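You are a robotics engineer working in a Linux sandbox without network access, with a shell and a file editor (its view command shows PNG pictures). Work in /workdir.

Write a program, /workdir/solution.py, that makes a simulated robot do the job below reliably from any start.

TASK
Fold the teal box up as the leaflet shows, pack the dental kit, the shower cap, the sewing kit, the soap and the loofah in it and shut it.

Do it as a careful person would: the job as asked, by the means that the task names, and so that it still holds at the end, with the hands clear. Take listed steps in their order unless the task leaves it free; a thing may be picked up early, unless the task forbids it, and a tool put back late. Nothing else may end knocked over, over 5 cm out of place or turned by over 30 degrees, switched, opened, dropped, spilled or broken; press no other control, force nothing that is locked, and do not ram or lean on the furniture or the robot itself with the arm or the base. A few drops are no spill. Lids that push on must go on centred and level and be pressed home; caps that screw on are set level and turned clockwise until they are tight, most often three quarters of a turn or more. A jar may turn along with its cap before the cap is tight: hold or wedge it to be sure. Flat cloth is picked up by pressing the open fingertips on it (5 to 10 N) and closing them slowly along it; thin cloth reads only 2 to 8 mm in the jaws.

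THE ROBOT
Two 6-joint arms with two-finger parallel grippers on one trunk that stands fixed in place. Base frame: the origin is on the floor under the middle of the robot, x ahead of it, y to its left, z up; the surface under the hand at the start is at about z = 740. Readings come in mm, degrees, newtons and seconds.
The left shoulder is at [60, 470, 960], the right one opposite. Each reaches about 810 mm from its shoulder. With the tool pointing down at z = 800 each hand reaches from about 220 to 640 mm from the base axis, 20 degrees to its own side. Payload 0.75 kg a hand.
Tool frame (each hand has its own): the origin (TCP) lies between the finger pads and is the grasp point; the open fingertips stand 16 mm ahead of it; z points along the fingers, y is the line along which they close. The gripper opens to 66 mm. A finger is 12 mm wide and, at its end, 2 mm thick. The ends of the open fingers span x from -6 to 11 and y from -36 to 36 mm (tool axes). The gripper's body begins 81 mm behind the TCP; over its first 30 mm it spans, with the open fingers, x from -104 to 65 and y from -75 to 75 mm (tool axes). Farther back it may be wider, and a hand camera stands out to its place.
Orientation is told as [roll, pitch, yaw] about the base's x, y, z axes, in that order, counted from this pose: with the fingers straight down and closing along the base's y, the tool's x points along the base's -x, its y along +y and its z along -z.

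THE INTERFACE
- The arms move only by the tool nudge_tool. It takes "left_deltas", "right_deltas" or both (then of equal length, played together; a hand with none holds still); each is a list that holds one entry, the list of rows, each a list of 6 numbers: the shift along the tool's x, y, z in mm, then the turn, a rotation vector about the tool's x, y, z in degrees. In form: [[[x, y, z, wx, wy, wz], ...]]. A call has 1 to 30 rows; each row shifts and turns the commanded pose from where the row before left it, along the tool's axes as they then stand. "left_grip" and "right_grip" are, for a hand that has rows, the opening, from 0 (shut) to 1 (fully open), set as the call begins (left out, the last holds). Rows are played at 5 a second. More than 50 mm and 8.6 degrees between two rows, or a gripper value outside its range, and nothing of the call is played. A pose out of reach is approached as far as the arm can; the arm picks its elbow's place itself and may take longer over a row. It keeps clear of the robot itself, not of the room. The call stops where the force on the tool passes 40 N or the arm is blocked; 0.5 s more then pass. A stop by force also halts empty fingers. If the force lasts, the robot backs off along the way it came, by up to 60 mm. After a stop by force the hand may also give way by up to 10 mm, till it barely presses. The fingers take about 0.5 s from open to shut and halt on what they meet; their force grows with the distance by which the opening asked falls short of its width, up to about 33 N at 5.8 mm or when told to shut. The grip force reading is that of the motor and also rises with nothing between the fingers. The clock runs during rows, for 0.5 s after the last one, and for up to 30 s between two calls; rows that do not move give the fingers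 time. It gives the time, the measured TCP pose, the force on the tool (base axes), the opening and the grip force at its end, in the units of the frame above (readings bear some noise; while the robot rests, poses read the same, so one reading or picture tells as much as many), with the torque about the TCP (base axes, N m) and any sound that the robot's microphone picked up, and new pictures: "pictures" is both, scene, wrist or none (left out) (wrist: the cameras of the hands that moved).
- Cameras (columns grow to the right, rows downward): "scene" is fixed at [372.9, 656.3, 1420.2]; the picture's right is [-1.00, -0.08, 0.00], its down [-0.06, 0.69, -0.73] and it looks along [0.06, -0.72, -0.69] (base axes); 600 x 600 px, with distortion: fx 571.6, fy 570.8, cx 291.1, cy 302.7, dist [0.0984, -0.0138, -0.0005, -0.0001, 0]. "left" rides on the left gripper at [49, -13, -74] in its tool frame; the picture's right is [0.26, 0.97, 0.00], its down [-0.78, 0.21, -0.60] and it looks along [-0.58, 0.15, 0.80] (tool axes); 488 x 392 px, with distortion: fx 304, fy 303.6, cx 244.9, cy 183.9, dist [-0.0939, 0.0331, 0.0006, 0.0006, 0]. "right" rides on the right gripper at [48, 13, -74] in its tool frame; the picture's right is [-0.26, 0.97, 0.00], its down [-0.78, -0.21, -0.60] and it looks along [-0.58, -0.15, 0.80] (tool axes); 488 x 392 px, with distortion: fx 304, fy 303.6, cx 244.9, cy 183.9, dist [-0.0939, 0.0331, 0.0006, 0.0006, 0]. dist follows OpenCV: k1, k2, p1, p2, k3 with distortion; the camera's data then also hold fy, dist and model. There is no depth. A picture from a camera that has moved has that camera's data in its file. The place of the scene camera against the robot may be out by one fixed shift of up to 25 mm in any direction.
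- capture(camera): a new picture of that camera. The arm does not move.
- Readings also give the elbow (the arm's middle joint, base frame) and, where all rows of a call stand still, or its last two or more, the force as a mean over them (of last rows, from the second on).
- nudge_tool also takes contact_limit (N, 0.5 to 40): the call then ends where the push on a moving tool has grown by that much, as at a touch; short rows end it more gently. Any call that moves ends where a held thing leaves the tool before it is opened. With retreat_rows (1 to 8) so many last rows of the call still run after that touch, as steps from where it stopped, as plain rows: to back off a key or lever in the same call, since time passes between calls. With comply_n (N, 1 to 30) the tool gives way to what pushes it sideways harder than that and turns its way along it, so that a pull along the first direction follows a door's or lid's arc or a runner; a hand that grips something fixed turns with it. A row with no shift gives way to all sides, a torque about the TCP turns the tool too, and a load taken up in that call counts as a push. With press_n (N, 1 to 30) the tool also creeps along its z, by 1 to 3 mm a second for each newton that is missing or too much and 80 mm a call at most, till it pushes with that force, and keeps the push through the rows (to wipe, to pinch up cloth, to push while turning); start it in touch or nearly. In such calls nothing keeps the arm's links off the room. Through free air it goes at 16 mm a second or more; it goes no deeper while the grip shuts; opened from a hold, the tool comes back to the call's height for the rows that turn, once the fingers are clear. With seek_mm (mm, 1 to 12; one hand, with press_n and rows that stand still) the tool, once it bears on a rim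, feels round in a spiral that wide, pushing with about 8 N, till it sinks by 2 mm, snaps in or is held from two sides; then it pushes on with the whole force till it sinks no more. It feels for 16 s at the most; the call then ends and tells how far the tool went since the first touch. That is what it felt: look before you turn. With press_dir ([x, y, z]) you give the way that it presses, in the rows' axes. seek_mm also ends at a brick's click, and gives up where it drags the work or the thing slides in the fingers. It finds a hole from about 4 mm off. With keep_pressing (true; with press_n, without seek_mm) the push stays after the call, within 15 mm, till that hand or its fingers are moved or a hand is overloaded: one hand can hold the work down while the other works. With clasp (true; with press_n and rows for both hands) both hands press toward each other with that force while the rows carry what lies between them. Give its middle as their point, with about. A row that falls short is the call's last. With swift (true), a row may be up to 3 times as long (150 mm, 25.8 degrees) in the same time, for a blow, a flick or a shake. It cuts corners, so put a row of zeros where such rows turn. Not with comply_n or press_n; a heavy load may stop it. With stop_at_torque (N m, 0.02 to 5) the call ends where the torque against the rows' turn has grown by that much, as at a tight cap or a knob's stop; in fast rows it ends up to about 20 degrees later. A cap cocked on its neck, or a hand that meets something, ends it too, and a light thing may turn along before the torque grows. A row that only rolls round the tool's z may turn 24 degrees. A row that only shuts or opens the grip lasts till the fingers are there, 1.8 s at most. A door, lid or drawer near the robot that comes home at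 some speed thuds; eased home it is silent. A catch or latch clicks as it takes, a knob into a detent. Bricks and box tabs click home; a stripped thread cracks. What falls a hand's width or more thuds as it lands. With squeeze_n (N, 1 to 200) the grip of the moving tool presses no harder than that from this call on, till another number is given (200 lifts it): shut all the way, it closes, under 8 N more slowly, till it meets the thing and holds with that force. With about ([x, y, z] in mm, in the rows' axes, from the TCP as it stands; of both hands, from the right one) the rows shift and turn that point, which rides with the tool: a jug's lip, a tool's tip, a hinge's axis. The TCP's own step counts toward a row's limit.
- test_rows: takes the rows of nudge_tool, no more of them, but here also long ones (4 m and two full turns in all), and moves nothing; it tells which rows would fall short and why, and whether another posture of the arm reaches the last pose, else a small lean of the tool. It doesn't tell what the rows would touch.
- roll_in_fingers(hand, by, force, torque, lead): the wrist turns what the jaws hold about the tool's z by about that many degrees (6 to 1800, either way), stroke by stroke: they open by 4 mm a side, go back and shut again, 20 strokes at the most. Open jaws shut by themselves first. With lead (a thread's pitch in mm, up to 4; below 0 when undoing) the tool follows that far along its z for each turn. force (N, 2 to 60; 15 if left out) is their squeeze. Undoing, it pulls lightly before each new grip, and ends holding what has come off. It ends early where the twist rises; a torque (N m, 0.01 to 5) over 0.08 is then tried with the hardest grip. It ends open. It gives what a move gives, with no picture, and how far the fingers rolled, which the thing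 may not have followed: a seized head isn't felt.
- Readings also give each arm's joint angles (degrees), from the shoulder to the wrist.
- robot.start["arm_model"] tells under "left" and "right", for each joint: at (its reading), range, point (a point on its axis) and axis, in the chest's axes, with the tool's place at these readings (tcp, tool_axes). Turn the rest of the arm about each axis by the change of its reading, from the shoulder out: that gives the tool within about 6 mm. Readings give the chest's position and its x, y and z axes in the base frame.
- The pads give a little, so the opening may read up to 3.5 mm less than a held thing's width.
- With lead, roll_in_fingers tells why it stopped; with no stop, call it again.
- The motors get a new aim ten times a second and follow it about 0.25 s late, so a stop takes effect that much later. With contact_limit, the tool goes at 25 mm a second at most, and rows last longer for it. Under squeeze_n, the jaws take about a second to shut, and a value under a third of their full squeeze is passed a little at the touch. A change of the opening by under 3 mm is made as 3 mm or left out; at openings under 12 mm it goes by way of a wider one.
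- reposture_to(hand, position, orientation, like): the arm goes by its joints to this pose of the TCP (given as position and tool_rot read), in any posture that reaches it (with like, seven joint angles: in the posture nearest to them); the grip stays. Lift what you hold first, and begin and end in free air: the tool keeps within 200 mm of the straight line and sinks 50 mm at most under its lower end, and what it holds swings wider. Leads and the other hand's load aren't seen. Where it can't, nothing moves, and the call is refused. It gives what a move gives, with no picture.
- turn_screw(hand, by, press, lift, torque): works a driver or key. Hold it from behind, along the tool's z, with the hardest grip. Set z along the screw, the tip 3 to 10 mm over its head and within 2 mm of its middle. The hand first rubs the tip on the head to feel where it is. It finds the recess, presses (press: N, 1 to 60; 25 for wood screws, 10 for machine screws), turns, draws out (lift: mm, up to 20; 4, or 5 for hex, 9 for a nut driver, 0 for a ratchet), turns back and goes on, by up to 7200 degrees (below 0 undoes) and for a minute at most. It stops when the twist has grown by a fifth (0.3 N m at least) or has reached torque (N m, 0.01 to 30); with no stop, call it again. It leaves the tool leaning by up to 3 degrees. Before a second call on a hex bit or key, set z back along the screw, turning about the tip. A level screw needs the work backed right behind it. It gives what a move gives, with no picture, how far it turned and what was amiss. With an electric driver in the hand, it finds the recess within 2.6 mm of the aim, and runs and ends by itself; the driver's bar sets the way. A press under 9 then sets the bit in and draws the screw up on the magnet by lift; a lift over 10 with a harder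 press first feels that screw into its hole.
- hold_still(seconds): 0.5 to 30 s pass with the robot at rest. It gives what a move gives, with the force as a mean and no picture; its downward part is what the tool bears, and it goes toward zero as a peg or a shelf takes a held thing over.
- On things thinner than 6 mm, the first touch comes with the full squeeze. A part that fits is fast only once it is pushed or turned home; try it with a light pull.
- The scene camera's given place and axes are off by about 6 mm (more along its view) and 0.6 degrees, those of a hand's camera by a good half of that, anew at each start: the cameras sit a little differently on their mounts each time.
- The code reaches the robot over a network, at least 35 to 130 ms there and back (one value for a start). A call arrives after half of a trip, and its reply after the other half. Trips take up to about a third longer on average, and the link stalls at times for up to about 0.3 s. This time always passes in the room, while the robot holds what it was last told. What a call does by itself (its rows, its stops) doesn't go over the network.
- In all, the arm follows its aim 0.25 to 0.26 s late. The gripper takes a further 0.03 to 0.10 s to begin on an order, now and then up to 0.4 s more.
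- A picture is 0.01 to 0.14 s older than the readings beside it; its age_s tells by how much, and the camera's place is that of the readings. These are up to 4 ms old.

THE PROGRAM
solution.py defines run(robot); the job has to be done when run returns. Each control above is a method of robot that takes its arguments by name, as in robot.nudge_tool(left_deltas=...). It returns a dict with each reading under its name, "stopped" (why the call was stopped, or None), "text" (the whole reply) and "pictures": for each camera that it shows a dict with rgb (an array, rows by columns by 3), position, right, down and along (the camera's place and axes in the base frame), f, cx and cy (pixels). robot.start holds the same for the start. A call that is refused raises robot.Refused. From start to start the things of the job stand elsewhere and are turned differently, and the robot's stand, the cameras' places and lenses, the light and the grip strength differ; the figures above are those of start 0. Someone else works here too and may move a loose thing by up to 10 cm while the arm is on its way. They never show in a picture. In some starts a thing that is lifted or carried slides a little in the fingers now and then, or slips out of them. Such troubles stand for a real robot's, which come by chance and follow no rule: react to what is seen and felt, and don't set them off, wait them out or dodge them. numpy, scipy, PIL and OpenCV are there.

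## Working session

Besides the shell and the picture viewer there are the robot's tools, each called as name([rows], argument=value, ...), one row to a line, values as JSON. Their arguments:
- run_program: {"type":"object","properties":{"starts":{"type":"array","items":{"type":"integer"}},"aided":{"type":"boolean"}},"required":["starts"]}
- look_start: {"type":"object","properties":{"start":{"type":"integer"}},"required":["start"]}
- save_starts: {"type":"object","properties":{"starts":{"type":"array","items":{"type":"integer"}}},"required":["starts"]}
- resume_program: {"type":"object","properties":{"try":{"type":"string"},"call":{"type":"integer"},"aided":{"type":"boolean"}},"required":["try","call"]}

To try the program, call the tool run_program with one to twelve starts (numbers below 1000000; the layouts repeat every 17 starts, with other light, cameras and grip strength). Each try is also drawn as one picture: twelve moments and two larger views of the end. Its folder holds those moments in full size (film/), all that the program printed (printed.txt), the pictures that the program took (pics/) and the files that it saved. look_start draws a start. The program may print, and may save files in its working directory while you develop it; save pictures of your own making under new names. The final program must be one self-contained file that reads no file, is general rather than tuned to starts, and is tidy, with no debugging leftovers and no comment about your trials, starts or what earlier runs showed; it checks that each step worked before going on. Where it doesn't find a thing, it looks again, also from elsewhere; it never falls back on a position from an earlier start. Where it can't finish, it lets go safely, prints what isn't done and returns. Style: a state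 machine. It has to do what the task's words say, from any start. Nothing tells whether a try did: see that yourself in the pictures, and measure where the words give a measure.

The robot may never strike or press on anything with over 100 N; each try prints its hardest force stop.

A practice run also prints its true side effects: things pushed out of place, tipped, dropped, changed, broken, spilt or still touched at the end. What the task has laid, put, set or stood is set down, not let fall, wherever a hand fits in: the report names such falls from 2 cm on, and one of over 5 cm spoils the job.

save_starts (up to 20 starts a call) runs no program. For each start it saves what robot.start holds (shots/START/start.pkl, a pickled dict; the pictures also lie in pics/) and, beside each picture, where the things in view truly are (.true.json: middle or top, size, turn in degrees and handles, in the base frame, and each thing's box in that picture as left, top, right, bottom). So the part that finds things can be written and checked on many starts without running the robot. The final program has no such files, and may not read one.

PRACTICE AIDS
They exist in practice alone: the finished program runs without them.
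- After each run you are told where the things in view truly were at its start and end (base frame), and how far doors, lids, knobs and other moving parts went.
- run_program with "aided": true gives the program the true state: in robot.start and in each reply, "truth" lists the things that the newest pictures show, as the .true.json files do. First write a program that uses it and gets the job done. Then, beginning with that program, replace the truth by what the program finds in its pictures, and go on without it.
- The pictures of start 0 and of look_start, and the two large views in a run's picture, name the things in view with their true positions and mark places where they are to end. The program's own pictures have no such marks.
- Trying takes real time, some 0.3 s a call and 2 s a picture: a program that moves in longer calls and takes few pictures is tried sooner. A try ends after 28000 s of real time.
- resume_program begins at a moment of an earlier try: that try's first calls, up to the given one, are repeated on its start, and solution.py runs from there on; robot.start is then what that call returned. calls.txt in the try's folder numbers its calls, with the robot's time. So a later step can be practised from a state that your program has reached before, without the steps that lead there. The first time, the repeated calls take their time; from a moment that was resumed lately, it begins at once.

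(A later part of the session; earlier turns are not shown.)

```bash
cd /workdir && ls && wc -l src/* && cat cfg.json && sed -n 1,400p src/p8_job.py
```

```text
__pycache__
an1.py
an10.py
an11.py
an2.py
an3.py
an4.py
an5.py
an6.py
an7.py
an8.py
an9.py
bg.sh
brief.sh
build.sh
calls.sh
cfg.json
core.py
d1.txt
d2.txt
dev.py
dev_solution.py
devjob.py
dream.py
dream.txt
dreams
drift.py
drift2.py
dv.py
e1.py
e2.py
e3.py
e4.py
e5.py
e6.py
e7.py
ed.py
exp1.py
f1.py
f2.py
f3.py
fake.py
fing.py
flow.sh
fronts.py
good077.py
good080.py
good084.py
hold.py
its.py
its2.py
jl.py
l2.sh
last.sh
lay.py
layouts.pkl
leaflets.pkl
lib.py
mont.py
moves.py
o1
o2
odd.py
ov.py
patch1.py
ph.py
pics
plan.pkl
prog.py
pur.py
pushes.pkl
pushes.py
rec.py
runs
sh.py
shots
shuts.py
sk.py
sk2.py
sk3.py
solution.py
src
src_077b
src_079
src_082
src_083
src_084
src_089
src_091
st.sh
start0
stats.py
stops.py
t1.py
t10.py
t10.txt
t11.py
t2.py
t3.py
t4.py
t5.py
t6.py
t7.py
t8.py
t9.py
top.py
tv.py
v
vb.py
vd.py
vi.py
world.py
   227 src/p1_geometry.py
   195 src/p2_shapes.py
   226 src/p3_vision.py
   255 src/p4_motion.py
   220 src/p5_strokes.py
   413 src/p6_plan.py
   136 src/p7_pack.py
   763 src/p8_job.py
  2435 total
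{"troubles": 10, "folds": 5, "real": 3600}
# ------------------------------------------------------------------ the job

CARD_SQUEEZE, ITEM_SQUEEZE = 200, 10
GRIPPED = {'pinched': 8, 'gripped': 14}
SWERVES = np.array(sorted(range(-80, 81, 5), key=abs))
CLASP = 8
TRIES = 8
SLIPPED = 'the box has slipped from under the fingers'
OWN_SPACE = 620
MIDDLE = (380, 50)


class Job:
    """A state machine: each state does one thing, checks it and returns the next state."""

    def __init__(self, robot):
        self.hands, self.sight = Hands(robot), Sight()
        self.room = self.box = self.board = self.board_home = self.board_waits = None
        self.items, self.done, self.excused, self.tries = {}, set(), set(), Counter()
        self.step = self.plan = None
        self.doubted, self.piling = BOX.state(), False
        self.state = self.survey

    def run(self):
        while self.state:
            try:
                self.state = self.state()
            except Exception as trouble:
                self.state = self.recover(trouble)

    def attempt(self, what, most=TRIES):
        self.tries[what] += 1
        if self.tries[what] > most:
            raise Hopeless(what + ' keeps failing')

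    # -------------------------------------------------------------- knowing what is where

    def item_blocks(self, but=None):
        return [block for name, item in self.items.items() if name != but for block in item.shape.blocks(item.state)]

    def blocks(self, but=None):
        """All that a travelling hand has to keep clear of."""
        return self.room.fixtures + BOARD.blocks(self.board) + BOX.blocks(self.box) + self.item_blocks(but)

    def refresh_room(self):
        loose = [block for item in self.items.values() if item.state[2] < TABLE + 1 for block in item.shape.blocks(item.state)]
        self.room.board = [(stand(self.board) @ shift(z=15), np.array([90., 120, 15]))] + loose

    def floor_at(self, point, name):
        """The height of what an item at this point lies on."""
        packed = [item for other, item in self.items.items() if other != name and other in self.done and item.state[2] < TABLE + 4]
        under = [state[2] + shape.thick for shape, state in [(BOARD, self.board), (BOX, self.box)] + packed if shape.bears(state, point)]
        return max(under, default=TABLE)

    def tour(self, target, blocks, been, distances=(330, 420), peering=False):
        """Pictures of a point from hand poses unlike those in been; peering ones look past the box, or steeply into it."""
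        goals = {}
        for h in HANDS[::-1]:
            poses = self.hands.outlooks(h, target, distances)
            poses = poses[self.hands.room(h, poses, blocks, goals.get(OTHER[h])) > 35]
            if len(poses):
                q = ik(h, poses) * [1, 1, 1, 1, 1, .5]
                novelty = np.min([norm(q - p) for p in been[h]], 0) if been.setdefault(h, []) else 0
                score, cameras = novelty - 2 * self.hands.effort(h, poses), poses @ self.hands.mount[h]
                if peering:
                    score -= 150 * BOX.covers(BOX.frames(self.box), target + [0, 0, 15], cameras[:, :3, 3] - target)
                    score -= BOX.bears(self.box, target) * np.degrees(np.arccos(-cameras[:, 2, 2]))
                k = np.argmax(score)
                goals[h] = poses[k]
                been[h].append(q[k])
            else:
                goals[h] = self.hands.rest(h, blocks)
        self.hands.travel(goals, blocks, dict.fromkeys(goals, OPEN))
        return self.hands.capture(*goals)

    def bends(self, state):
        latched = state[BOX.index('front')] == 90 and (self.hands.clicks or 'tabs' in self.done)
        return bends(state, TRAY * bool(latched) + ['back'] * bool('back' in self.done and state[4]))

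    def check_box(self, views):
        """Whether these views agree that the box lies where it was seen last; one place is doubted only once."""
        state = self.sight.follow(BOX, views, self.box, 130, 30)[0]
        here, there = self.sight.agreement(BOX, views, [self.box, state])
        if offset(state, self.box) < 20 or there < here + max(.15 * abs(here), 15) or offset(self.doubted, self.box) < 10:
            return True
        self.doubted = self.box
        return False

    def watch_box(self, views, rivals=()):
        """Follows the box into these views, and tells whether it was seen; rivals are other shapes that it may have taken."""
        def likeliest(*places):
            states = [np.r_[place[:4], form[4:]] for form in (self.box, *rivals) for place in places]
            return states[np.argmax(self.sight.agreement(BOX, views, states) + 15 * (np.arange(len(states)) < len(places)))]

        state = likeliest(self.box)
        for _ in range(1 + bool(rivals)):
            state = likeliest(self.sight.follow(BOX, views, state, 130, 30, self.bends(state))[0], state)
        state, _, points = self.sight.fit(BOX, views, state, BOX.modes(x=3, y=3, yaw=1) + self.bends(state), (12, 8, 5, 3, 3))
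        if points > 65:
            self.place_box(state)
        return points > 65

    def place_box(self, state):
        """Notes a new state of the box; what is packed goes along."""
        for name, (shape, place) in self.items.items():
            if BOX.bears(self.box, place[:3]) and not BOARD.bears(self.board, place[:3]):
                self.items[name] = Item(shape, carried(place, self.box, state))
        self.box = state

    def imagine(self, box, board):
        """The job as it would be with the box and the board in these states."""
        then = copy.copy(self)
        then.board = board
        then.items = {name: Item(shape, carried(state, self.board, board) if BOARD.bears(self.board, state[:3]) else state)
                      for name, (shape, state) in self.items.items()}
        then.place_box(box)
        return then

    def look_at_box(self, point=(0, 0, 0), rivals=()):
        """Looks at a point in the frame of the box with all cameras and, if the box is not there, over the whole table."""
        lids = [BOX.blocks(np.r_[self.box[:4], form[4:]], set(BOX.names) - {'lid', 'flap'}) for form in rivals if form[BOX.index('lid')] > 5]
        blocks, been = sum(lids, self.blocks()), {}
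        views = self.tour(apply(stand(self.box), point), blocks, been) + self.hands.capture('scene')
        while not self.watch_box(views, rivals):
            self.attempt('finding the box')
            views = views[-3:] + self.tour(np.r_[MIDDLE, TABLE], blocks, been) + self.hands.capture('scene')
            found = [self.sight.find(BOX, views, np.r_[MIDDLE, TABLE, yaw, form[4:]], 350, 30, 18)[0]
                     for form in rockings(self.box) for yaw in range(0, 360, 60)]
            self.place_box(found[np.argmax(self.sight.agreement(BOX, views, found))])

    def watch_item(self, name, views, radius):
        """Follows an item into these views; tells whether it was seen."""
        shape, state = self.items[name]
        yaw, period = state[3], 90 if np.ptp(shape.size[:2]) < 5 else 180
        self.sight.screen = BOX.frames(self.box)
        for radius in (radius, 10):
            state, _, points = self.sight.follow(shape, views, state, radius, 90)
            state[2:4] = self.floor_at(state[:3], name), yaw + (state[3] - yaw + period / 2) % period - period / 2
        if points >= 14:
            self.items[name] = Item(shape, state)
        return points >= 14

    def look_at_board(self, expected):
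        """Follows the board, which has gone where most of the items on it have gone."""
        views = self.tour(np.r_[expected, TABLE], self.blocks(), {}, peering=True) + self.hands.capture('scene')
        before, borne = self.board, {name: item for name, item in self.items.items() if BOARD.bears(self.board, item.state[:3])}
        seen = [name for name in borne if self.watch_item(name, views, 160)]
        guesses = [carried(before, borne[name].state, self.items[name].state) for name in seen]
        guess = np.median(guesses, 0) if guesses else self.sight.follow(BOARD, views, np.r_[expected, self.board[2:]], 60, 20)[0]
        self.board = self.sight.fit(BOARD, views, guess, BOARD.modes(x=5, y=5, yaw=3), (12, 8, 5, 3))[0]
        self.items.update({name: Item(shape, carried(state, before, self.board)) for name, (shape, state) in borne.items() if name not in seen})
        for name in self.unpacked():
            self.watch_item(name, views, 10)
        self.refresh_room()

    # -------------------------------------------------------------- states

    def survey(self):
        """Finds leaflet, blank, board and items, and calibrates arms and cameras on the blank's outline."""
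        self.attempt('the survey', 3)
        hands, sight = self.hands, self.sight
        views = hands.capture(*HANDS, 'scene') if self.tries['the survey'] > 1 else hands.views
        leaflet = sight.find_leaflet(views, np.array([650, 50, TABLE, -90]), 560, 90)[0]
        box = sight.find(BOX, views, BOX.state(x=MIDDLE[0], y=MIDDLE[1]), 330, 180, 22)[0]
        unknown = walls(np.eye(4), dict.fromkeys(range(-90, 91, 30), OWN_SPACE))
        blocks = leaflet_blocks(stand(leaflet), 40) + [(shift(z=TABLE), np.array([2000, 2000, 50]))] + unknown
        been = {}
        for y in (0, -200, 50, -330, -100):
            views = views + self.tour(apply(stand(box), (0, y, 0)), blocks, been, (260, 340, 420))
        views = [v for v in views if v.camera != 'scene'] + hands.capture('scene')
        box = sight.find(BOX, views, box, 130, 30, 14)[0]
        box, _, points = sight.fit(BOX, views, box, BOX.modes(x=30, y=30, yaw=5), (40, 30, 20, 14, 10, 7, 5, 3, 3), True)
        if points < 300:
            raise Failed('the blank is not clearly seen')
        for h, arm in hands.arm.items():
            arm.offsets = sight.errors[h][6:]
            arm.aim, arm.last = arm.pose(), arm.q
        leaflet = sight.find_leaflet(views, leaflet, 45, 10)[0]
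        kit = sight.find(ITEMS['dental kit'], views, BOARD.state(x=450, y=-50, z=TABLE + BOARD.thick), 500, 90, 14)[0]
        views += self.tour(kit[:3], blocks, been)
        self.box, self.board, self.items = box, BOARD.state(kit, z=TABLE), {name: Item(shape, kit) for name, shape in ITEMS.items()}
        for radius in (260, 10):
            unseen = [name for name in ITEMS if not self.watch_item(name, views, radius)]
            if unseen:
                raise Failed('not found: ' + ', '.join(unseen))
            x, y = np.mean([item.state[:2] for item in self.items.values()], 0)
            self.board = sight.follow(BOARD, views, BOARD.state(self.board, x=x, y=y), 60, 90)[0]
        self.board_home = self.board.copy()
        things = [shape.rim_points(shape.frames(state)) for shape, state in ((BOX, self.box), (BOARD, self.board))]
        desk = sight.find_desk(views, np.r_[(leaflet + box[:4])[:3] / 2, leaflet[3] + 90], things)
        self.room = Room(desk, leaflet, {h: arm.offsets for h, arm in hands.arm.items()})
        self.refresh_room()
        return self.choose

    def choose(self):
        """Decides what comes next."""
        stages = [[name for name in stage if name not in self.done] for stage in STAGES]
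        self.queue = [stage for stage in stages if stage] + [['shut']]
        if len(self.queue) > 1:
            return self.prepare
        if self.box[4]:
            return self.set_out
        if self.board_due():
            return self.put_board_back
        if self.unpacked():
            return self.pack
        return self.finish if 'shut' in self.done else self.prepare

    def unpacked(self):
        return [name for name in ITEMS if name not in self.done]

    def stowed(self, name):
        """Whether an item lies well in the box; after some tries, less will do."""
        return in_box(self.items[name], self.box, 12 if name in self.excused or self.tries['packing the ' + name] > 4 else 1)

    def board_due(self):
        """Whether the board has been moved for something that is done now."""
        return self.board_waits is not None and self.board_waits <= self.done

    def prepare(self):
        """Looks for a fold of the present stage that can be made where the box lies."""
        for name in self.queue[0]:
            self.step = Step(name, self.box)
            self.step.vary(self.tries['getting to ' + name] // 2, self.tries[SLIPPED])
            self.plan = abs(self.step.before[4] - self.box[4]) < 15 and self.room.suits(self.step, stand(self.box))
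            if self.plan:
                return self.inspect if name == 'shut' and 'inspection' not in self.done else self.fold
        return self.move_box

    def move_box(self):
        """Takes the box to a place where the next folds can be made."""
        self.attempt('moving the box for ' + self.queue[0][0], 7)
        steps, state = [], self.box
        for name in sum(self.queue, [])[:4]:
            steps.append(Step(name, state))
            state = steps[-1].after
        tilt = steps[0].before[4]
        later = list(itertools.takewhile(lambda step: bool(step.before[4]) == bool(tilt), steps[1:]))
        chart = Chart(self.room, BOX.state(self.box, tilt=max(tilt, self.box[4])))
        if self.bring_box(chart, self.room.ranked(self.room.workplaces(steps[0], chart), later, chart), tilt):
            return self.choose
        return self.make_room

    def set_out(self):
        """Lays the box down where items can be brought to it and, if it may be, where it can be shut."""
        def serving(goals):
            useless = []
            for k in goals:
                x, y, yaw = row = chart.rows[k]
                if len(useless) < 25 and not any(norm((row - other) * [1, 1, 2]) < 50 for other in useless):
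                    if self.imagine(BOX.state(self.box, x=x, y=y, yaw=yaw, tilt=0), board).next_item():
                        yield k
                    else:
                        useless.append(row)

        self.attempt('moving the box for packing', 9)
        chart, shut = Chart(self.room, self.box), Step('shut', self.box)
        board = self.board_home if self.board_due() else self.board
        if self.board_waits is not None:
            self.room.board += BOARD.blocks(self.board_home)
        fitting, values = (a[:4000] for a in self.room.roomy([shut.before], chart))
        for name, weight in zip(self.unpacked(), (120, 40, 40, 40, 40)):
            values = values + weight * self.imagine(self.box, board).ease(name, places_of(chart.rows[fitting]))
        rated = sorted(zip(values, fitting), reverse=True)
        goals = self.room.ranked(rated[:250], [shut], chart) + [k for _, k in rated[250:]]
        self.refresh_room()
        if self.bring_box(chart, serving(goals), 0) or self.box[4] and self.bring_box(chart, goals, 0):
            return self.choose
        if self.box[4]:
            raise Hopeless('no place for packing')
        self.piling = True
        return self.choose if self.next_item() else self.dislodge

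    def bring_box(self, chart, goals, tilt):
        """Takes the box to the first of the goals that it can be brought to; tells whether there was one."""
        for way in map(chart.way, itertools.islice(goals, 40)):
            if chart.walled:
                legs = self.room.legs(tipping(self.box, way[0][4])[:-1] + way + tipping(way[-1], tilt)[1:])
            else:
                spots = apply(stand(self.box), grid(range(-60, 61, 30), range(-60, 61, 30), [3]))
                drag = self.room.slide(spots, shift(*(np.array(way) - way[0]).T[:3]), self.room.board, lambda P: 99 * (slippery(P) | snagging(P)))
                legs = drag and len(way) > 1 and [(*leg, way) for leg in drag.items()]
            for hand, path, states in legs or []:
                self.pinch_along(hand, path, states) if chart.walled else self.slide_along({hand: path}, 14, 5)
                self.place_box(states[-1])
                self.look_at_box((0, 130 * bool(self.box[4]), 0), rockings(self.box))
            if legs:
                return True
        return False

    def make_room(self):
        """Pushes the board away from the box till the folds are made."""
        x, y = self.board[:2] - self.box[:2]
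        self.board_waits = set(sum(self.queue[:-1] or self.queue, [])) | (self.board_waits or set())
        if not self.shift_board((120, 100, 80, 60, 40), atand(y, x) + SWERVES):
            raise Hopeless('no place for the fold ' + self.queue[0][0])
        return self.choose

    def fetch_board(self):
        """Pushes the board so that an item on it comes within reach."""
        name = self.unpacked()[0]
        self.board_waits = {name}
        if not self.shift_board((70, 95, 120, 45), range(0, 360, 15), lambda then: then.within_reach(name) > AMPLE - 4):
            raise Hopeless('the ' + name + ' is out of reach')
        return self.choose

    def put_board_back(self):
        """Pushes the board home: straight, by way of another place, or once the box is shut."""
        self.attempt('putting the board back')
        self.look_at_board(self.board[:2])
        if self.push_board(self.board_home, 15) < 35:
            self.board_waits = None
        elif not self.shift_board((40, 70, 100), range(0, 360, 15)):
            self.board_waits = {'shut'}
        return self.choose

    def shift_board(self, distances, headings, helps=bool):
        """Pushes the board to the first place that helps and from which it can be pushed home; tells whether there was one."""
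        def moved(distance, heading, turn=0):
            return self.imagine(self.box, self.board + [distance * cosd(heading), distance * sind(heading), 0, turn, 0])

        self.attempt('moving the board')
        self.look_at_board(self.board[:2])
        for doubt, distance, heading in itertools.product((1, .6, .3), distances, headings):
            then = moved(distance, heading)
            if (self.room.inside(then.board[:3]) > 70 and self.push_toward(then.board, BOX.blocks(self.box), 20, 0) and helps(then)
                    and all(moved(distance + 15 * doubt, heading, turn * doubt).push_toward(self.board_home, [], 0, 15) for turn in (-10, 10))
                    and all(moved(distance, heading + veer * doubt).push_toward(self.board_home, [], 0, 30, True) for veer in (-15, 15))):
                awkward = [name for name in self.unpacked() if self.within_reach(name) < ENOUGH]
                self.push_board(then.board, 35)
                if not (helps(self) and self.push_toward(self.board_home, [], 0, 15)):
                    self.push_board(then.board, 12)
                self.board_waits |= {name for name in awkward if self.within_reach(name) > ENOUGH + 3}
                return True
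        return False

    def push_toward(self, goal, blocks, clearance, widest, rough=False):
        """The push that takes the board nearest to a state and keeps it clear of the blocks; a rough one may turn it or end early."""
        x, y = goal[:2] - self.board[:2]
        ways, obstacles = grid(SWERVES[abs(SWERVES) <= widest], (1, .75, .5) if rough else [1]), self.item_blocks() + blocks
        for swerve, share in sorted(ways, key=lambda way: np.hypot(sind(way[0]), (1 - way[1]) * cosd(way[0]))):
            heading, distance = atand(y, x) + swerve, np.hypot(x, y) * cosd(swerve) * share
            end = np.r_[self.board[:2] + distance * cosd(heading - np.array([0, 90])), goal[2:]]
            if gap((BOARD.rim_points(BOARD.frames(end)), 0), self.room.fixtures + blocks) > clearance:
                push = (not swerve and self.room.clasp(BOARD, self.board, end, obstacles)
                        or distance > 12 and self.room.shove(BOARD, self.board, heading, distance, obstacles, goal[3] - self.board[3], 16 * rough))
                if push:
                    return push

    def push_board(self, goal, tolerance):
        """Pushes the board as near to a state as it can be brought; tells how far off it still is."""
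        def amiss():
            return max(norm(goal[:2] - self.board[:2]), 1.5 * abs(goal[3] - self.board[3]))

        for _ in range(4):
            box = BOX.blocks(self.box)
            push = amiss() > tolerance and (self.push_toward(goal, box, -1, 25) or self.push_toward(goal, box, -1, 45, True))
            if not push:
                break
            self.slide_along(push, 3, 3)
            self.look_at_board(goal[:2])
        return amiss()

    def fold(self):
        """Makes the planned fold, with the other hand holding the box down."""
        step, plan, hands = self.step, self.plan, self.hands
        self.attempt('getting to ' + step.name, 3 * TRIES)
        worker, holder = plan.hand, OTHER[plan.hand]
        goals = {worker: stand(self.box) @ poses_of(plan.stroke)[0]}
        if step.press:
            goals[holder] = stand(self.box) @ shift(z=30) @ plan.hold
        self.approach(goals, {worker: plan.stroke.moves[0].grip, holder: 0}, stand(self.box) @ poses_of(plan.stroke))
        if not self.check_box(hands.capture(*goals, 'scene')):
            return self.review
        self.attempt('the fold ' + step.name)
        self.done.discard('inspection')
        if step.press:
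            self.hold_down(holder, stand(self.box) @ plan.hold, step.press, step.tolerance)
        close = self.sight.fit(BOX, hands.capture(worker), self.box, BOX.modes(x=2, y=2, yaw=.6) + self.bends(self.box), (10, 6, 4, 3))[0]
        place, after = stand(close if offset(close, self.box) < 5 else self.box), step.after
        try:
            reached = self.perform(worker, plan.stroke, place, step.press)
            if reached:
                after = BOX.state(after, **{step.name: at_rest(reached)})
        except Failed as trouble:
            print(step.name + ':', trouble)
            self.withdraw(worker)
            after = step.before
        if step.press:
            self.let_go(holder)
        self.box = np.r_[self.box[:4], after[4:]]
        self.look_at_box(plan.stroke.frame[:3, 3], [step.after, step.before] + step.failures)
        if step.achieved(self.box, self.tries['the fold ' + step.name] > 2) and (step.name != 'tabs' or hands.clicks or self.tries['the fold tabs'] > 2):
            self.done.add(step.name)
            if step.name == 'tabs':
                self.box = BOX.state(self.box, **dict.fromkeys(TRAY, 90))
        elif step.name == 'tabs':
            self.done.discard('inner')
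        return self.choose
```

```bash
cd /workdir && sed -n 400,763p src/p8_job.py
```

```text
    def pack(self):
        """Takes an item to the box, or to a place from which that can be done."""
        name = self.next_item()
        if not name:
            hopeful = any(self.within_reach(name) > -np.inf or in_box(self.items[name], self.box, 12) for name in self.unpacked())
            return self.set_out if hopeful and self.tries['moving the box for packing'] < 8 else self.dislodge
        self.attempt('packing the ' + name, 10)
        self.seek(name)
        way = self.find_transfer(name)
        if way and self.pick(name, way):
            self.put(name, way)
            self.seek(name)
            if self.stowed(name):
                self.done.add(name)
        return self.choose

    def dislodge(self):
        """Pushes an item so that it, or one beside it, can be taken more easily; one that is in the box may stay as it is."""
        self.attempt('pushing an item')
        rating = max(map(self.within_reach, self.unpacked()))
        for distance, name, swerve, side in itertools.product((35, 60, 85), self.unpacked(), (0, -20, 20), range(0, 360, 90)):
            shape, state = self.items[name]
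            heading, blocks = state[3] + side + swerve, self.blocks(name)
            way = state + np.linspace(5, distance, 6)[:, None] * [cosd(heading), sind(heading), 0, 0, 0]
            swept = np.concatenate([apply(stand(s), outline_points(shape)) for s in way])
            then = copy.copy(self)
            then.items = {**self.items, name: Item(shape, way[-1])}
            push = (self.floor_at(way[-1, :3], name) == state[2] and self.room.inside(swept).min() > 10 and gap((swept, 0), blocks) > 0
                    and self.room.shove(shape, state, heading, distance, blocks, height=8))
            if push and max(map(then.within_reach, self.unpacked())) > rating + 3:
                self.slide_along(push, 0, 0)
                self.items = then.items
                self.seek(name)
                return self.choose
        inside = {name for name in self.unpacked() if in_box(self.items[name], self.box, 12)}
        if inside:
            self.done, self.excused = self.done | inside, self.excused | inside
            return self.choose
        return self.fetch_board if self.board_waits in (None, {'shut'}) else self.put_board_back

    def inspect(self):
        """Looks whether all items are still in the box before it is shut."""
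        views = self.tour(self.box[:3], self.blocks(), {}, peering=True) + self.hands.capture('scene')
        self.watch_box(views)
        astray = {name for name in ITEMS if self.watch_item(name, views, 120) and not self.stowed(name)}
        self.done = self.done - astray if astray else self.done | {'inspection'}
        return self.choose

    def next_item(self):
        """The long item if it can be packed; else, of those that need no new grip, the one with the fewest slots to choose from."""
        ways = {}
        for name in self.unpacked():
            way = self.find_transfer(name)
            if way and is_long(ITEMS[name]):
                return name
            if way:
                ways[name] = (not way.direct, self.ease(name, stand(self.box)[None])[0])
        return min(ways, key=ways.get, default=None)

    def within_reach(self, name):
        """The rating of the best grip on an item."""
        shape, state = self.items[name]
        return picks(self.room, shape, self.item_blocks(name), stand(state)).max()

    def ease(self, name, places):
        spots = self.stopovers(name)
        return slot_share(self.room, self.items[name], self.item_blocks(name), spots[spots[:, 2, 3] > TABLE + 7][::3],
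                          BOX.state(unplaced(self.box), tilt=0), places)

    def find_transfer(self, name):
        item, others = self.items[name], self.item_blocks(name)
        reserved = [(stand(self.box) @ shift(*LONG_SLOTS[0]), np.array([75., 24, 60]))
                    for other in self.unpacked() if other != name and is_long(ITEMS[other])]
        goals, costs = berths(item, self.box, others + reserved, bool(reserved))
        if self.piling or not len(goals):
            goals, costs = map(np.concatenate, zip((goals, costs), piles(item, self.box, others, reserved)))
        return transfer(self.room, item, BOX.blocks(self.box, ['base']) + others, goals,
                        varied(costs, self.tries['packing the ' + name] // 3), self.stopovers(name))

    def pick(self, name, way):
        """Lifts an item; tells whether it was still where it had been seen."""
        hands, hand, arm = self.hands, way.hand, self.hands.arm[way.hand]
        shape, state = self.items[name]
        wide = min(OPEN, way.width + PICK_PLAY)
        self.approach({hand: shift(z=60) @ stand(state) @ way.grip}, {hand: wide}, (way.goal @ way.grip)[None])
        if not self.watch_item(name, hands.capture(hand), 120) or norm((self.items[name].state - state)[[0, 1, 3]]) > 10:
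            self.tries['doubting the ' + name] += 1
            if self.tries['doubting the ' + name] % 2:
                return False
            self.items[name] = Item(shape, state)
        pose = stand(self.items[name].state) @ way.grip
        hands.go(hand, shift(z=28) @ pose, mm=9)
        arm.trim()
        hands.go(hand, pose, mm=8)
        if arm.error()[2] > 6:
            raise Failed('a finger stands on the ' + name)
        hands.stay(hand, 6, grip=0, squeeze_n=ITEM_SQUEEZE)
        if not -13 < arm.width - way.width < 5:
            raise Failed('the ' + name + ' is not between the jaws')
        arm.opening = way.width
        points = apply(inv(way.grip), outline_points(shape)[::2])
        hands.cargo[hand] = np.c_[points, np.full(len(points), 10)]
        hands.go(hand, shift(z=45) @ pose, mm=12)
        return True

    def put(self, name, way):
        """Carries the held item to its goal or, failing that, back to where it was, and sets it down."""
        hands, hand = self.hands, way.hand
        shape, state = self.items[name]
        for goal in (way.goal, way.goal, stand(state)):
            pose = goal @ way.grip
            with contextlib.suppress(Blocked):
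                if any(hands.cross({hand: shift(z=70) @ pose}, self.blocks(name), {}, wanted) for wanted in LEEWAYS):
                    if goal is not way.goal or not way.direct or self.check_box(hands.capture(hand, 'scene')):
                        break
            if not hands.laden(hand):
                break
        else:
            raise Failed('no free way for the ' + name)
        if not hands.laden(hand):
            self.items[name] = Item(shape, np.r_[hands.arm[hand].pose()[:2, 3], TABLE, state[3:]])
            raise Failed('the ' + name + ' has slipped out')
        self.items[name] = Item(shape, np.r_[goal[:3, 3], atand(goal[1, 0], goal[0, 0]), 0])
        hands.go(hand, shift(z=28) @ pose, mm=9)
        hands.arm[hand].trim()
        hands.go(hand, shift(z=-1) @ pose, mm=6)
        hands.stay(hand, 3, grip=way.width + PUT_PLAY)
        hands.cargo[hand] = np.zeros((0, 4))
        hands.go(hand, shift(z=20) @ pose, shift(z=75) @ pose, mm=15)

    def seek(self, name):
        """Looks for an item where it was last, then from other places and ever farther round."""
        been, views = {}, []
        for radius in (120, 200, 400, 600):
            last = self.items[name].state[:3]
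            target = last if radius < 300 else (last + self.box[:3]) / 2
            views = views[-3:-1] + self.tour(target, self.blocks(), been, peering=True) + self.hands.capture('scene')
            if BOX.bears(self.box, last):
                self.watch_box(views)
            elif not self.check_box(views):
                self.look_at_box()
            if self.watch_item(name, views, radius):
                return self.refresh_room()
        raise Hidden('the ' + name + ' is not to be seen')

    def stopovers(self, name):
        """Free places for an item on the table and on the board."""
        outline = outline_points(self.items[name].shape)
        table = places_of(grid(range(240, 600, 35), range(-400, 500, 35), range(0, 180, 30)))
        table = table[(gap((apply(table, outline), 0), self.blocks(name) + [DECK]) > 25) & (self.room.inside(apply(table, outline)).min(1) > 5)]
        board = places_of(grid(range(-60, 61, 20), range(-90, 91, 30), range(0, 180, 30)))
        board = stand(self.board) @ shift(z=BOARD.thick - TABLE) @ board[(abs(apply(board, outline)[..., :2]) < BOARD.size[:2] / 2 + 8).all((1, 2))]
        return np.r_[table, board[gap((apply(board, outline), 0), self.item_blocks(name) + BOX.blocks(self.box)) > 12]]

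    def finish(self):
        self.hands.travel({h: self.hands.rest(h, self.blocks()) for h in HANDS}, self.blocks())
        print('The box is folded, packed and shut.')

    def recover(self, trouble):
        """Gets the hands clear after a failure, and looks again."""
        print('Trouble:', trouble)
        self.tries['recovering'] += 1
        for hand in sorted(HANDS, key=lambda h: -self.hands.arm[h].pose()[2, 3]):
            self.withdraw(hand)
        if isinstance(trouble, Hopeless) or self.tries['recovering'] > 30:
            left = [name for name in sum(STAGES, []) + list(ITEMS) + ['shut'] if name not in self.done]
            print('Not done:', ', '.join(left + ['putting the board back'] * (self.board_waits is not None)))
            return None
        return self.uncover if isinstance(trouble, Hidden) else self.review if self.room else self.survey

    def uncover(self):
        """Takes the box well away from its place, since it may hide an item."""
        self.attempt('finding an item', 3)
        chart = Chart(self.room, self.box)
        self.bring_box(chart, sorted(self.room.roomy([self.box], chart)[0], key=lambda k: abs(chart.far[k] - 200)), 0)
        for name in self.unpacked():
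            self.seek(name)
        return self.choose

    def review(self):
        self.look_at_box(rivals=rockings(self.box))
        if self.board_waits is not None:
            self.look_at_board(self.board[:2])
        return self.choose

    # -------------------------------------------------------------- handiwork

    def approach(self, goals, grips, work):
        """Takes hands to their goals; a hand without one gets out of the way of the other's work."""
        for hand, other in OTHER.items():
            if other not in goals:
                poses = np.r_[work, [goals[hand]]]
                if apart(arm_balls(hand, poses), arm_balls(other, self.hands.arm[other].aim)).min() < 90:
                    goals = {**goals, other: self.hands.rest(other, self.blocks())}
        self.hands.travel(goals, self.blocks(), {h: grips[h] for h in grips if h in goals})

    def hold_down(self, hand, pose, press, tolerance):
        """Sets the shut fingers down, anew if they land too far to the box's front or back, and presses."""
        hands, arm = self.hands, self.hands.arm[hand]
        hands.go(hand, shift(z=9) @ pose, mm=8)
        arm.trim()
        hands.go(hand, pose, mm=8)
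        for _ in range(4):
            if abs(arm.error() @ stand(self.box)[:3, 1]) > tolerance:
                arm.bias[:2] -= .7 * arm.error()[:2]
                hands.go(hand, shift(z=24) @ pose, pose, mm=8)
        hands.stay(hand, 3, load=(0, 0, -press, *MID))

    def perform(self, hand, stroke, place, press):
        """Plays a stroke while the other hand presses and pushes back; gives the angle that it gauged."""
        hands, other = self.hands, OTHER[hand]
        arm, frame, flip = hands.arm[hand], place @ stroke.frame, rot('z', stroke.flip)
        hold, goal, bias, reached = hands.arm[other].aim, arm.aim, arm.bias.copy(), None
        share, clicks = .45 if slippery(hold) else self.step.share, hands.clicks
        for m in stroke.moves:
            force, point = frame[:3, :3] @ m.force, apply(flip, m.point)
            goals = [frame @ M @ flip for M in m.poses] or [goal]
            goal = goals[-1]
            for _ in range(4):
                if press:
                    press = max(press - max(hands.arm[other].force - 29, 0), 4)
                try:
                    if press and not hands.arm[other].load[2]:
                        hands.go(other, hold, least=2, load=(0, 0, -press, *MID))
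                    path = [arm.aim]
                    for M in goals:
                        path += line(path[-1], M, m.mm, 8 if m.mm > 20 else 4, m.rows)
                    paths, loads = {hand: path[1:]}, {hand: (*force, *point)}
                    if press:
                        paths[other], loads[other] = [hold] * len(paths[hand]), (*-share * force[:2], -press, *MID)
                    if goals:
                        hands.move(paths, loads, {hand: m.grip}, squeeze_n=CARD_SQUEEZE if m.grip == 0 else None)
                    if m.duty != 'click' or hands.clicks > clicks:
                        break
                except Blocked as stop:
                    if 'left the tool' in str(stop) or other + ' hand' in str(stop):
                        goals, press = [goal], press and press - 4 * ('force' in str(stop))
                    elif m.force[2] < -8 or 'reach' in str(stop) and norm((arm.pose() - goal)[:3, 3]) < 12:
                        goals = []
                    else:
                        raise
            u, _, w = apply(inv(frame) @ arm.pose(), point)
            off = (apply(arm.pose(), point) - apply(goal, point)) @ frame[:3, :3]
            if m.duty == 'feel':
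                if abs(off[2]) > 6:
                    raise Failed('the table is not where it should be')
                frame = frame @ shift(z=off[2])
            elif m.duty == 'aim':
                arm.trim()
                bias = arm.bias.copy()
            elif m.duty == 'edge' and off[0] < -4:
                raise Failed('the finger has missed the edge')
            elif m.duty in ('squeeze', 'sunk') and (off[0] > 12 or hands.arm[other].error()[2] < -8):
                self.tries[SLIPPED] += 1
                raise Failed(SLIPPED)
            elif m.duty == 'squeeze':
                arm.trim()
            elif m.duty == 'sunk' and off[2] > 8:
                raise Failed('the flap stands on the wall')
            elif m.duty == 'stay low':
                arm.bias[2] -= np.clip(off[2] - .5, 0, 5)
            elif m.duty == 'rise':
                arm.bias = bias
            elif m.duty in GRIPPED and not .8 < arm.width < GRIPPED[m.duty]:
                raise Failed('the card is not between the jaws')
            elif m.duty == 'gauge':
                reached = atand(w - 1.5, u) % 360 + 2
            elif m.duty == 'release':
                self.let_go(other)
                press = 0
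        return reached

    def let_go(self, hand):
        """Lifts a hand that presses on something."""
        arm = self.hands.arm[hand]
        if apply(arm.aim, MID)[2] < TABLE + WALL_TOP + 15:
            self.hands.stay(hand, 2, load=NO_LOAD)
            backs = shift(z=np.array([-45, -32, -20, -8]) * (apply(arm.aim, MID)[2] > TABLE + WALL_TOP - 15))
            paths = shift(z=np.array([8, 65])) @ arm.aim @ backs[:, None]
            path = paths[np.argmax(np.minimum(reach(hand, paths, arm.offsets).min(1), ENOUGH))]
            self.hands.go(hand, shift(z=8) @ arm.aim, *path, mm=20, least=0)

    def withdraw(self, hand):
        """Sets down what a hand holds, opens it a little and lifts it clear, whatever it was doing."""
        arm = self.hands.arm[hand]
        if self.hands.laden(hand):
            height = apply(arm.pose(), self.hands.cargo[hand][:, :3])[:, 2].min() - TABLE - 12
            with contextlib.suppress(Blocked):
                self.hands.go(hand, shift(z=-height) @ arm.pose(), mm=6, contact_limit=20)
        with contextlib.suppress(Blocked):
            self.hands.go(hand, arm.pose(), least=3, load=NO_LOAD, grip=min(OPEN, arm.width + 14))
        self.hands.cargo[hand] = np.zeros((0, 4))
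        try:
            rise = np.clip(TABLE + 130 - arm.aim[2, 3], 20, 110)
            ways = grid((0, -.4, .4), (0, -.4, .4), (1, .6))[:, None] * np.linspace(0, rise, 6)[1:, None]
            paths = shift(*np.moveaxis(ways, -1, 0)) @ arm.aim
            room = self.hands.room(hand, paths, [], self.hands.arm[OTHER[hand]].pose(), 0).min(1)
            self.hands.go(hand, paths[np.argmax(np.minimum(room, 4)), -1], mm=15)
            self.hands.settle(hand)
        except Blocked as stop:
            print('The', hand, 'hand is held up:', stop)

    def pinch_along(self, hand, path, states):
        """Pinches a wall of the box at the first pose, takes it along the others through these states and lets go."""
        hands = self.hands
        self.approach({hand: path[0] @ shift(z=-55)}, {hand: 36}, path)
        if not self.check_box(hands.capture(hand, 'scene')):
            raise Failed('the box has moved')
        hands.go(hand, path[0], mm=12)
        hands.stay(hand, 3, grip=0, squeeze_n=CARD_SQUEEZE)
        if not .8 < hands.arm[hand].width < 12:
            raise Failed('the wall is not between the jaws')
        try:
            hands.go(hand, *shift(z=2) @ path[1:], path[-1], mm=20, deg=5)
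        finally:
            state = states[np.argmin([norm(untwist(inv(M) @ hands.arm[hand].pose())) for M in path])]
            self.place_box(min(rockings(state), key=lambda form: abs(form[4] - state[4])))
        hands.stay(hand, 2, grip=30)
        hands.go(hand, path[-1] @ shift(z=-60))

    def set_down(self, hand, pose, press):
        hands, arm = self.hands, self.hands.arm[hand]
        hands.go(hand, shift(z=30) @ pose, mm=9)
        arm.trim()
        hands.go(hand, pose, mm=7)
        hands.stay(hand, 3, load=(0, 0, -press, *MID))
        if arm.error()[2] > 5:
            raise Failed('the fingers stand on something')

    def slide_along(self, paths, press, push):
        """Sets shut fingers down and takes them along their paths with these forces; two hands clasp what lies between them."""
        def play(rows, push, **pace):
            hands.lead({h: shift(*11 * inward[h][rows].T) @ paths[h][rows] for h in paths},
                       {h: (*(push * way + CLASP * inward[h][rows[-1]])[:2], -press, *MID) for h in paths}, **pace)

        hands, arms = self.hands, [self.hands.arm[h] for h in paths]
        tips = {h: apply(path, [MID])[:, 0] * [1, 1, 0] for h, path in paths.items()}
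        middle = np.mean([*tips.values()], 0)
        way, inward = unit(middle[-1] - middle[0]), {h: unit(middle - tips[h]) for h in paths}
        self.approach({h: shift(z=55) @ path[0] for h, path in paths.items()}, dict.fromkeys(paths, 0), np.concatenate([*paths.values()]))
        for h, path in paths.items():
            self.set_down(h, path[0], press)
        for _ in range(3):
            k = np.argmin(norm(middle[:-1] - np.mean([apply(arm.aim, MID) for arm in arms], 0)))
            with contextlib.suppress(Blocked):
                if len(arms) == 2:
                    play([k], 0, least=10)
                play([k + 1], push, mm=6)
                play(range(k + 1, len(middle)), push)
                lag = np.mean([arm.error() for arm in arms], 0)
                for arm in arms:
                    arm.bias[:2] -= np.clip(lag if len(arms) == 2 else min(lag @ way, 0) * way, -15, 15)[:2]
                play([-1], push, least=3)
                break
        for arm in arms:
            arm.bias = np.zeros(3)
        hands.lead({h: [shift(*-9 * inward[h][-1]) @ hands.arm[h].pose()] for h in paths}, dict.fromkeys(paths, (0, 0, -press, *MID)), least=4)
        for h in paths:
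            self.let_go(h)


def run(robot):
    Job(robot).run()
```

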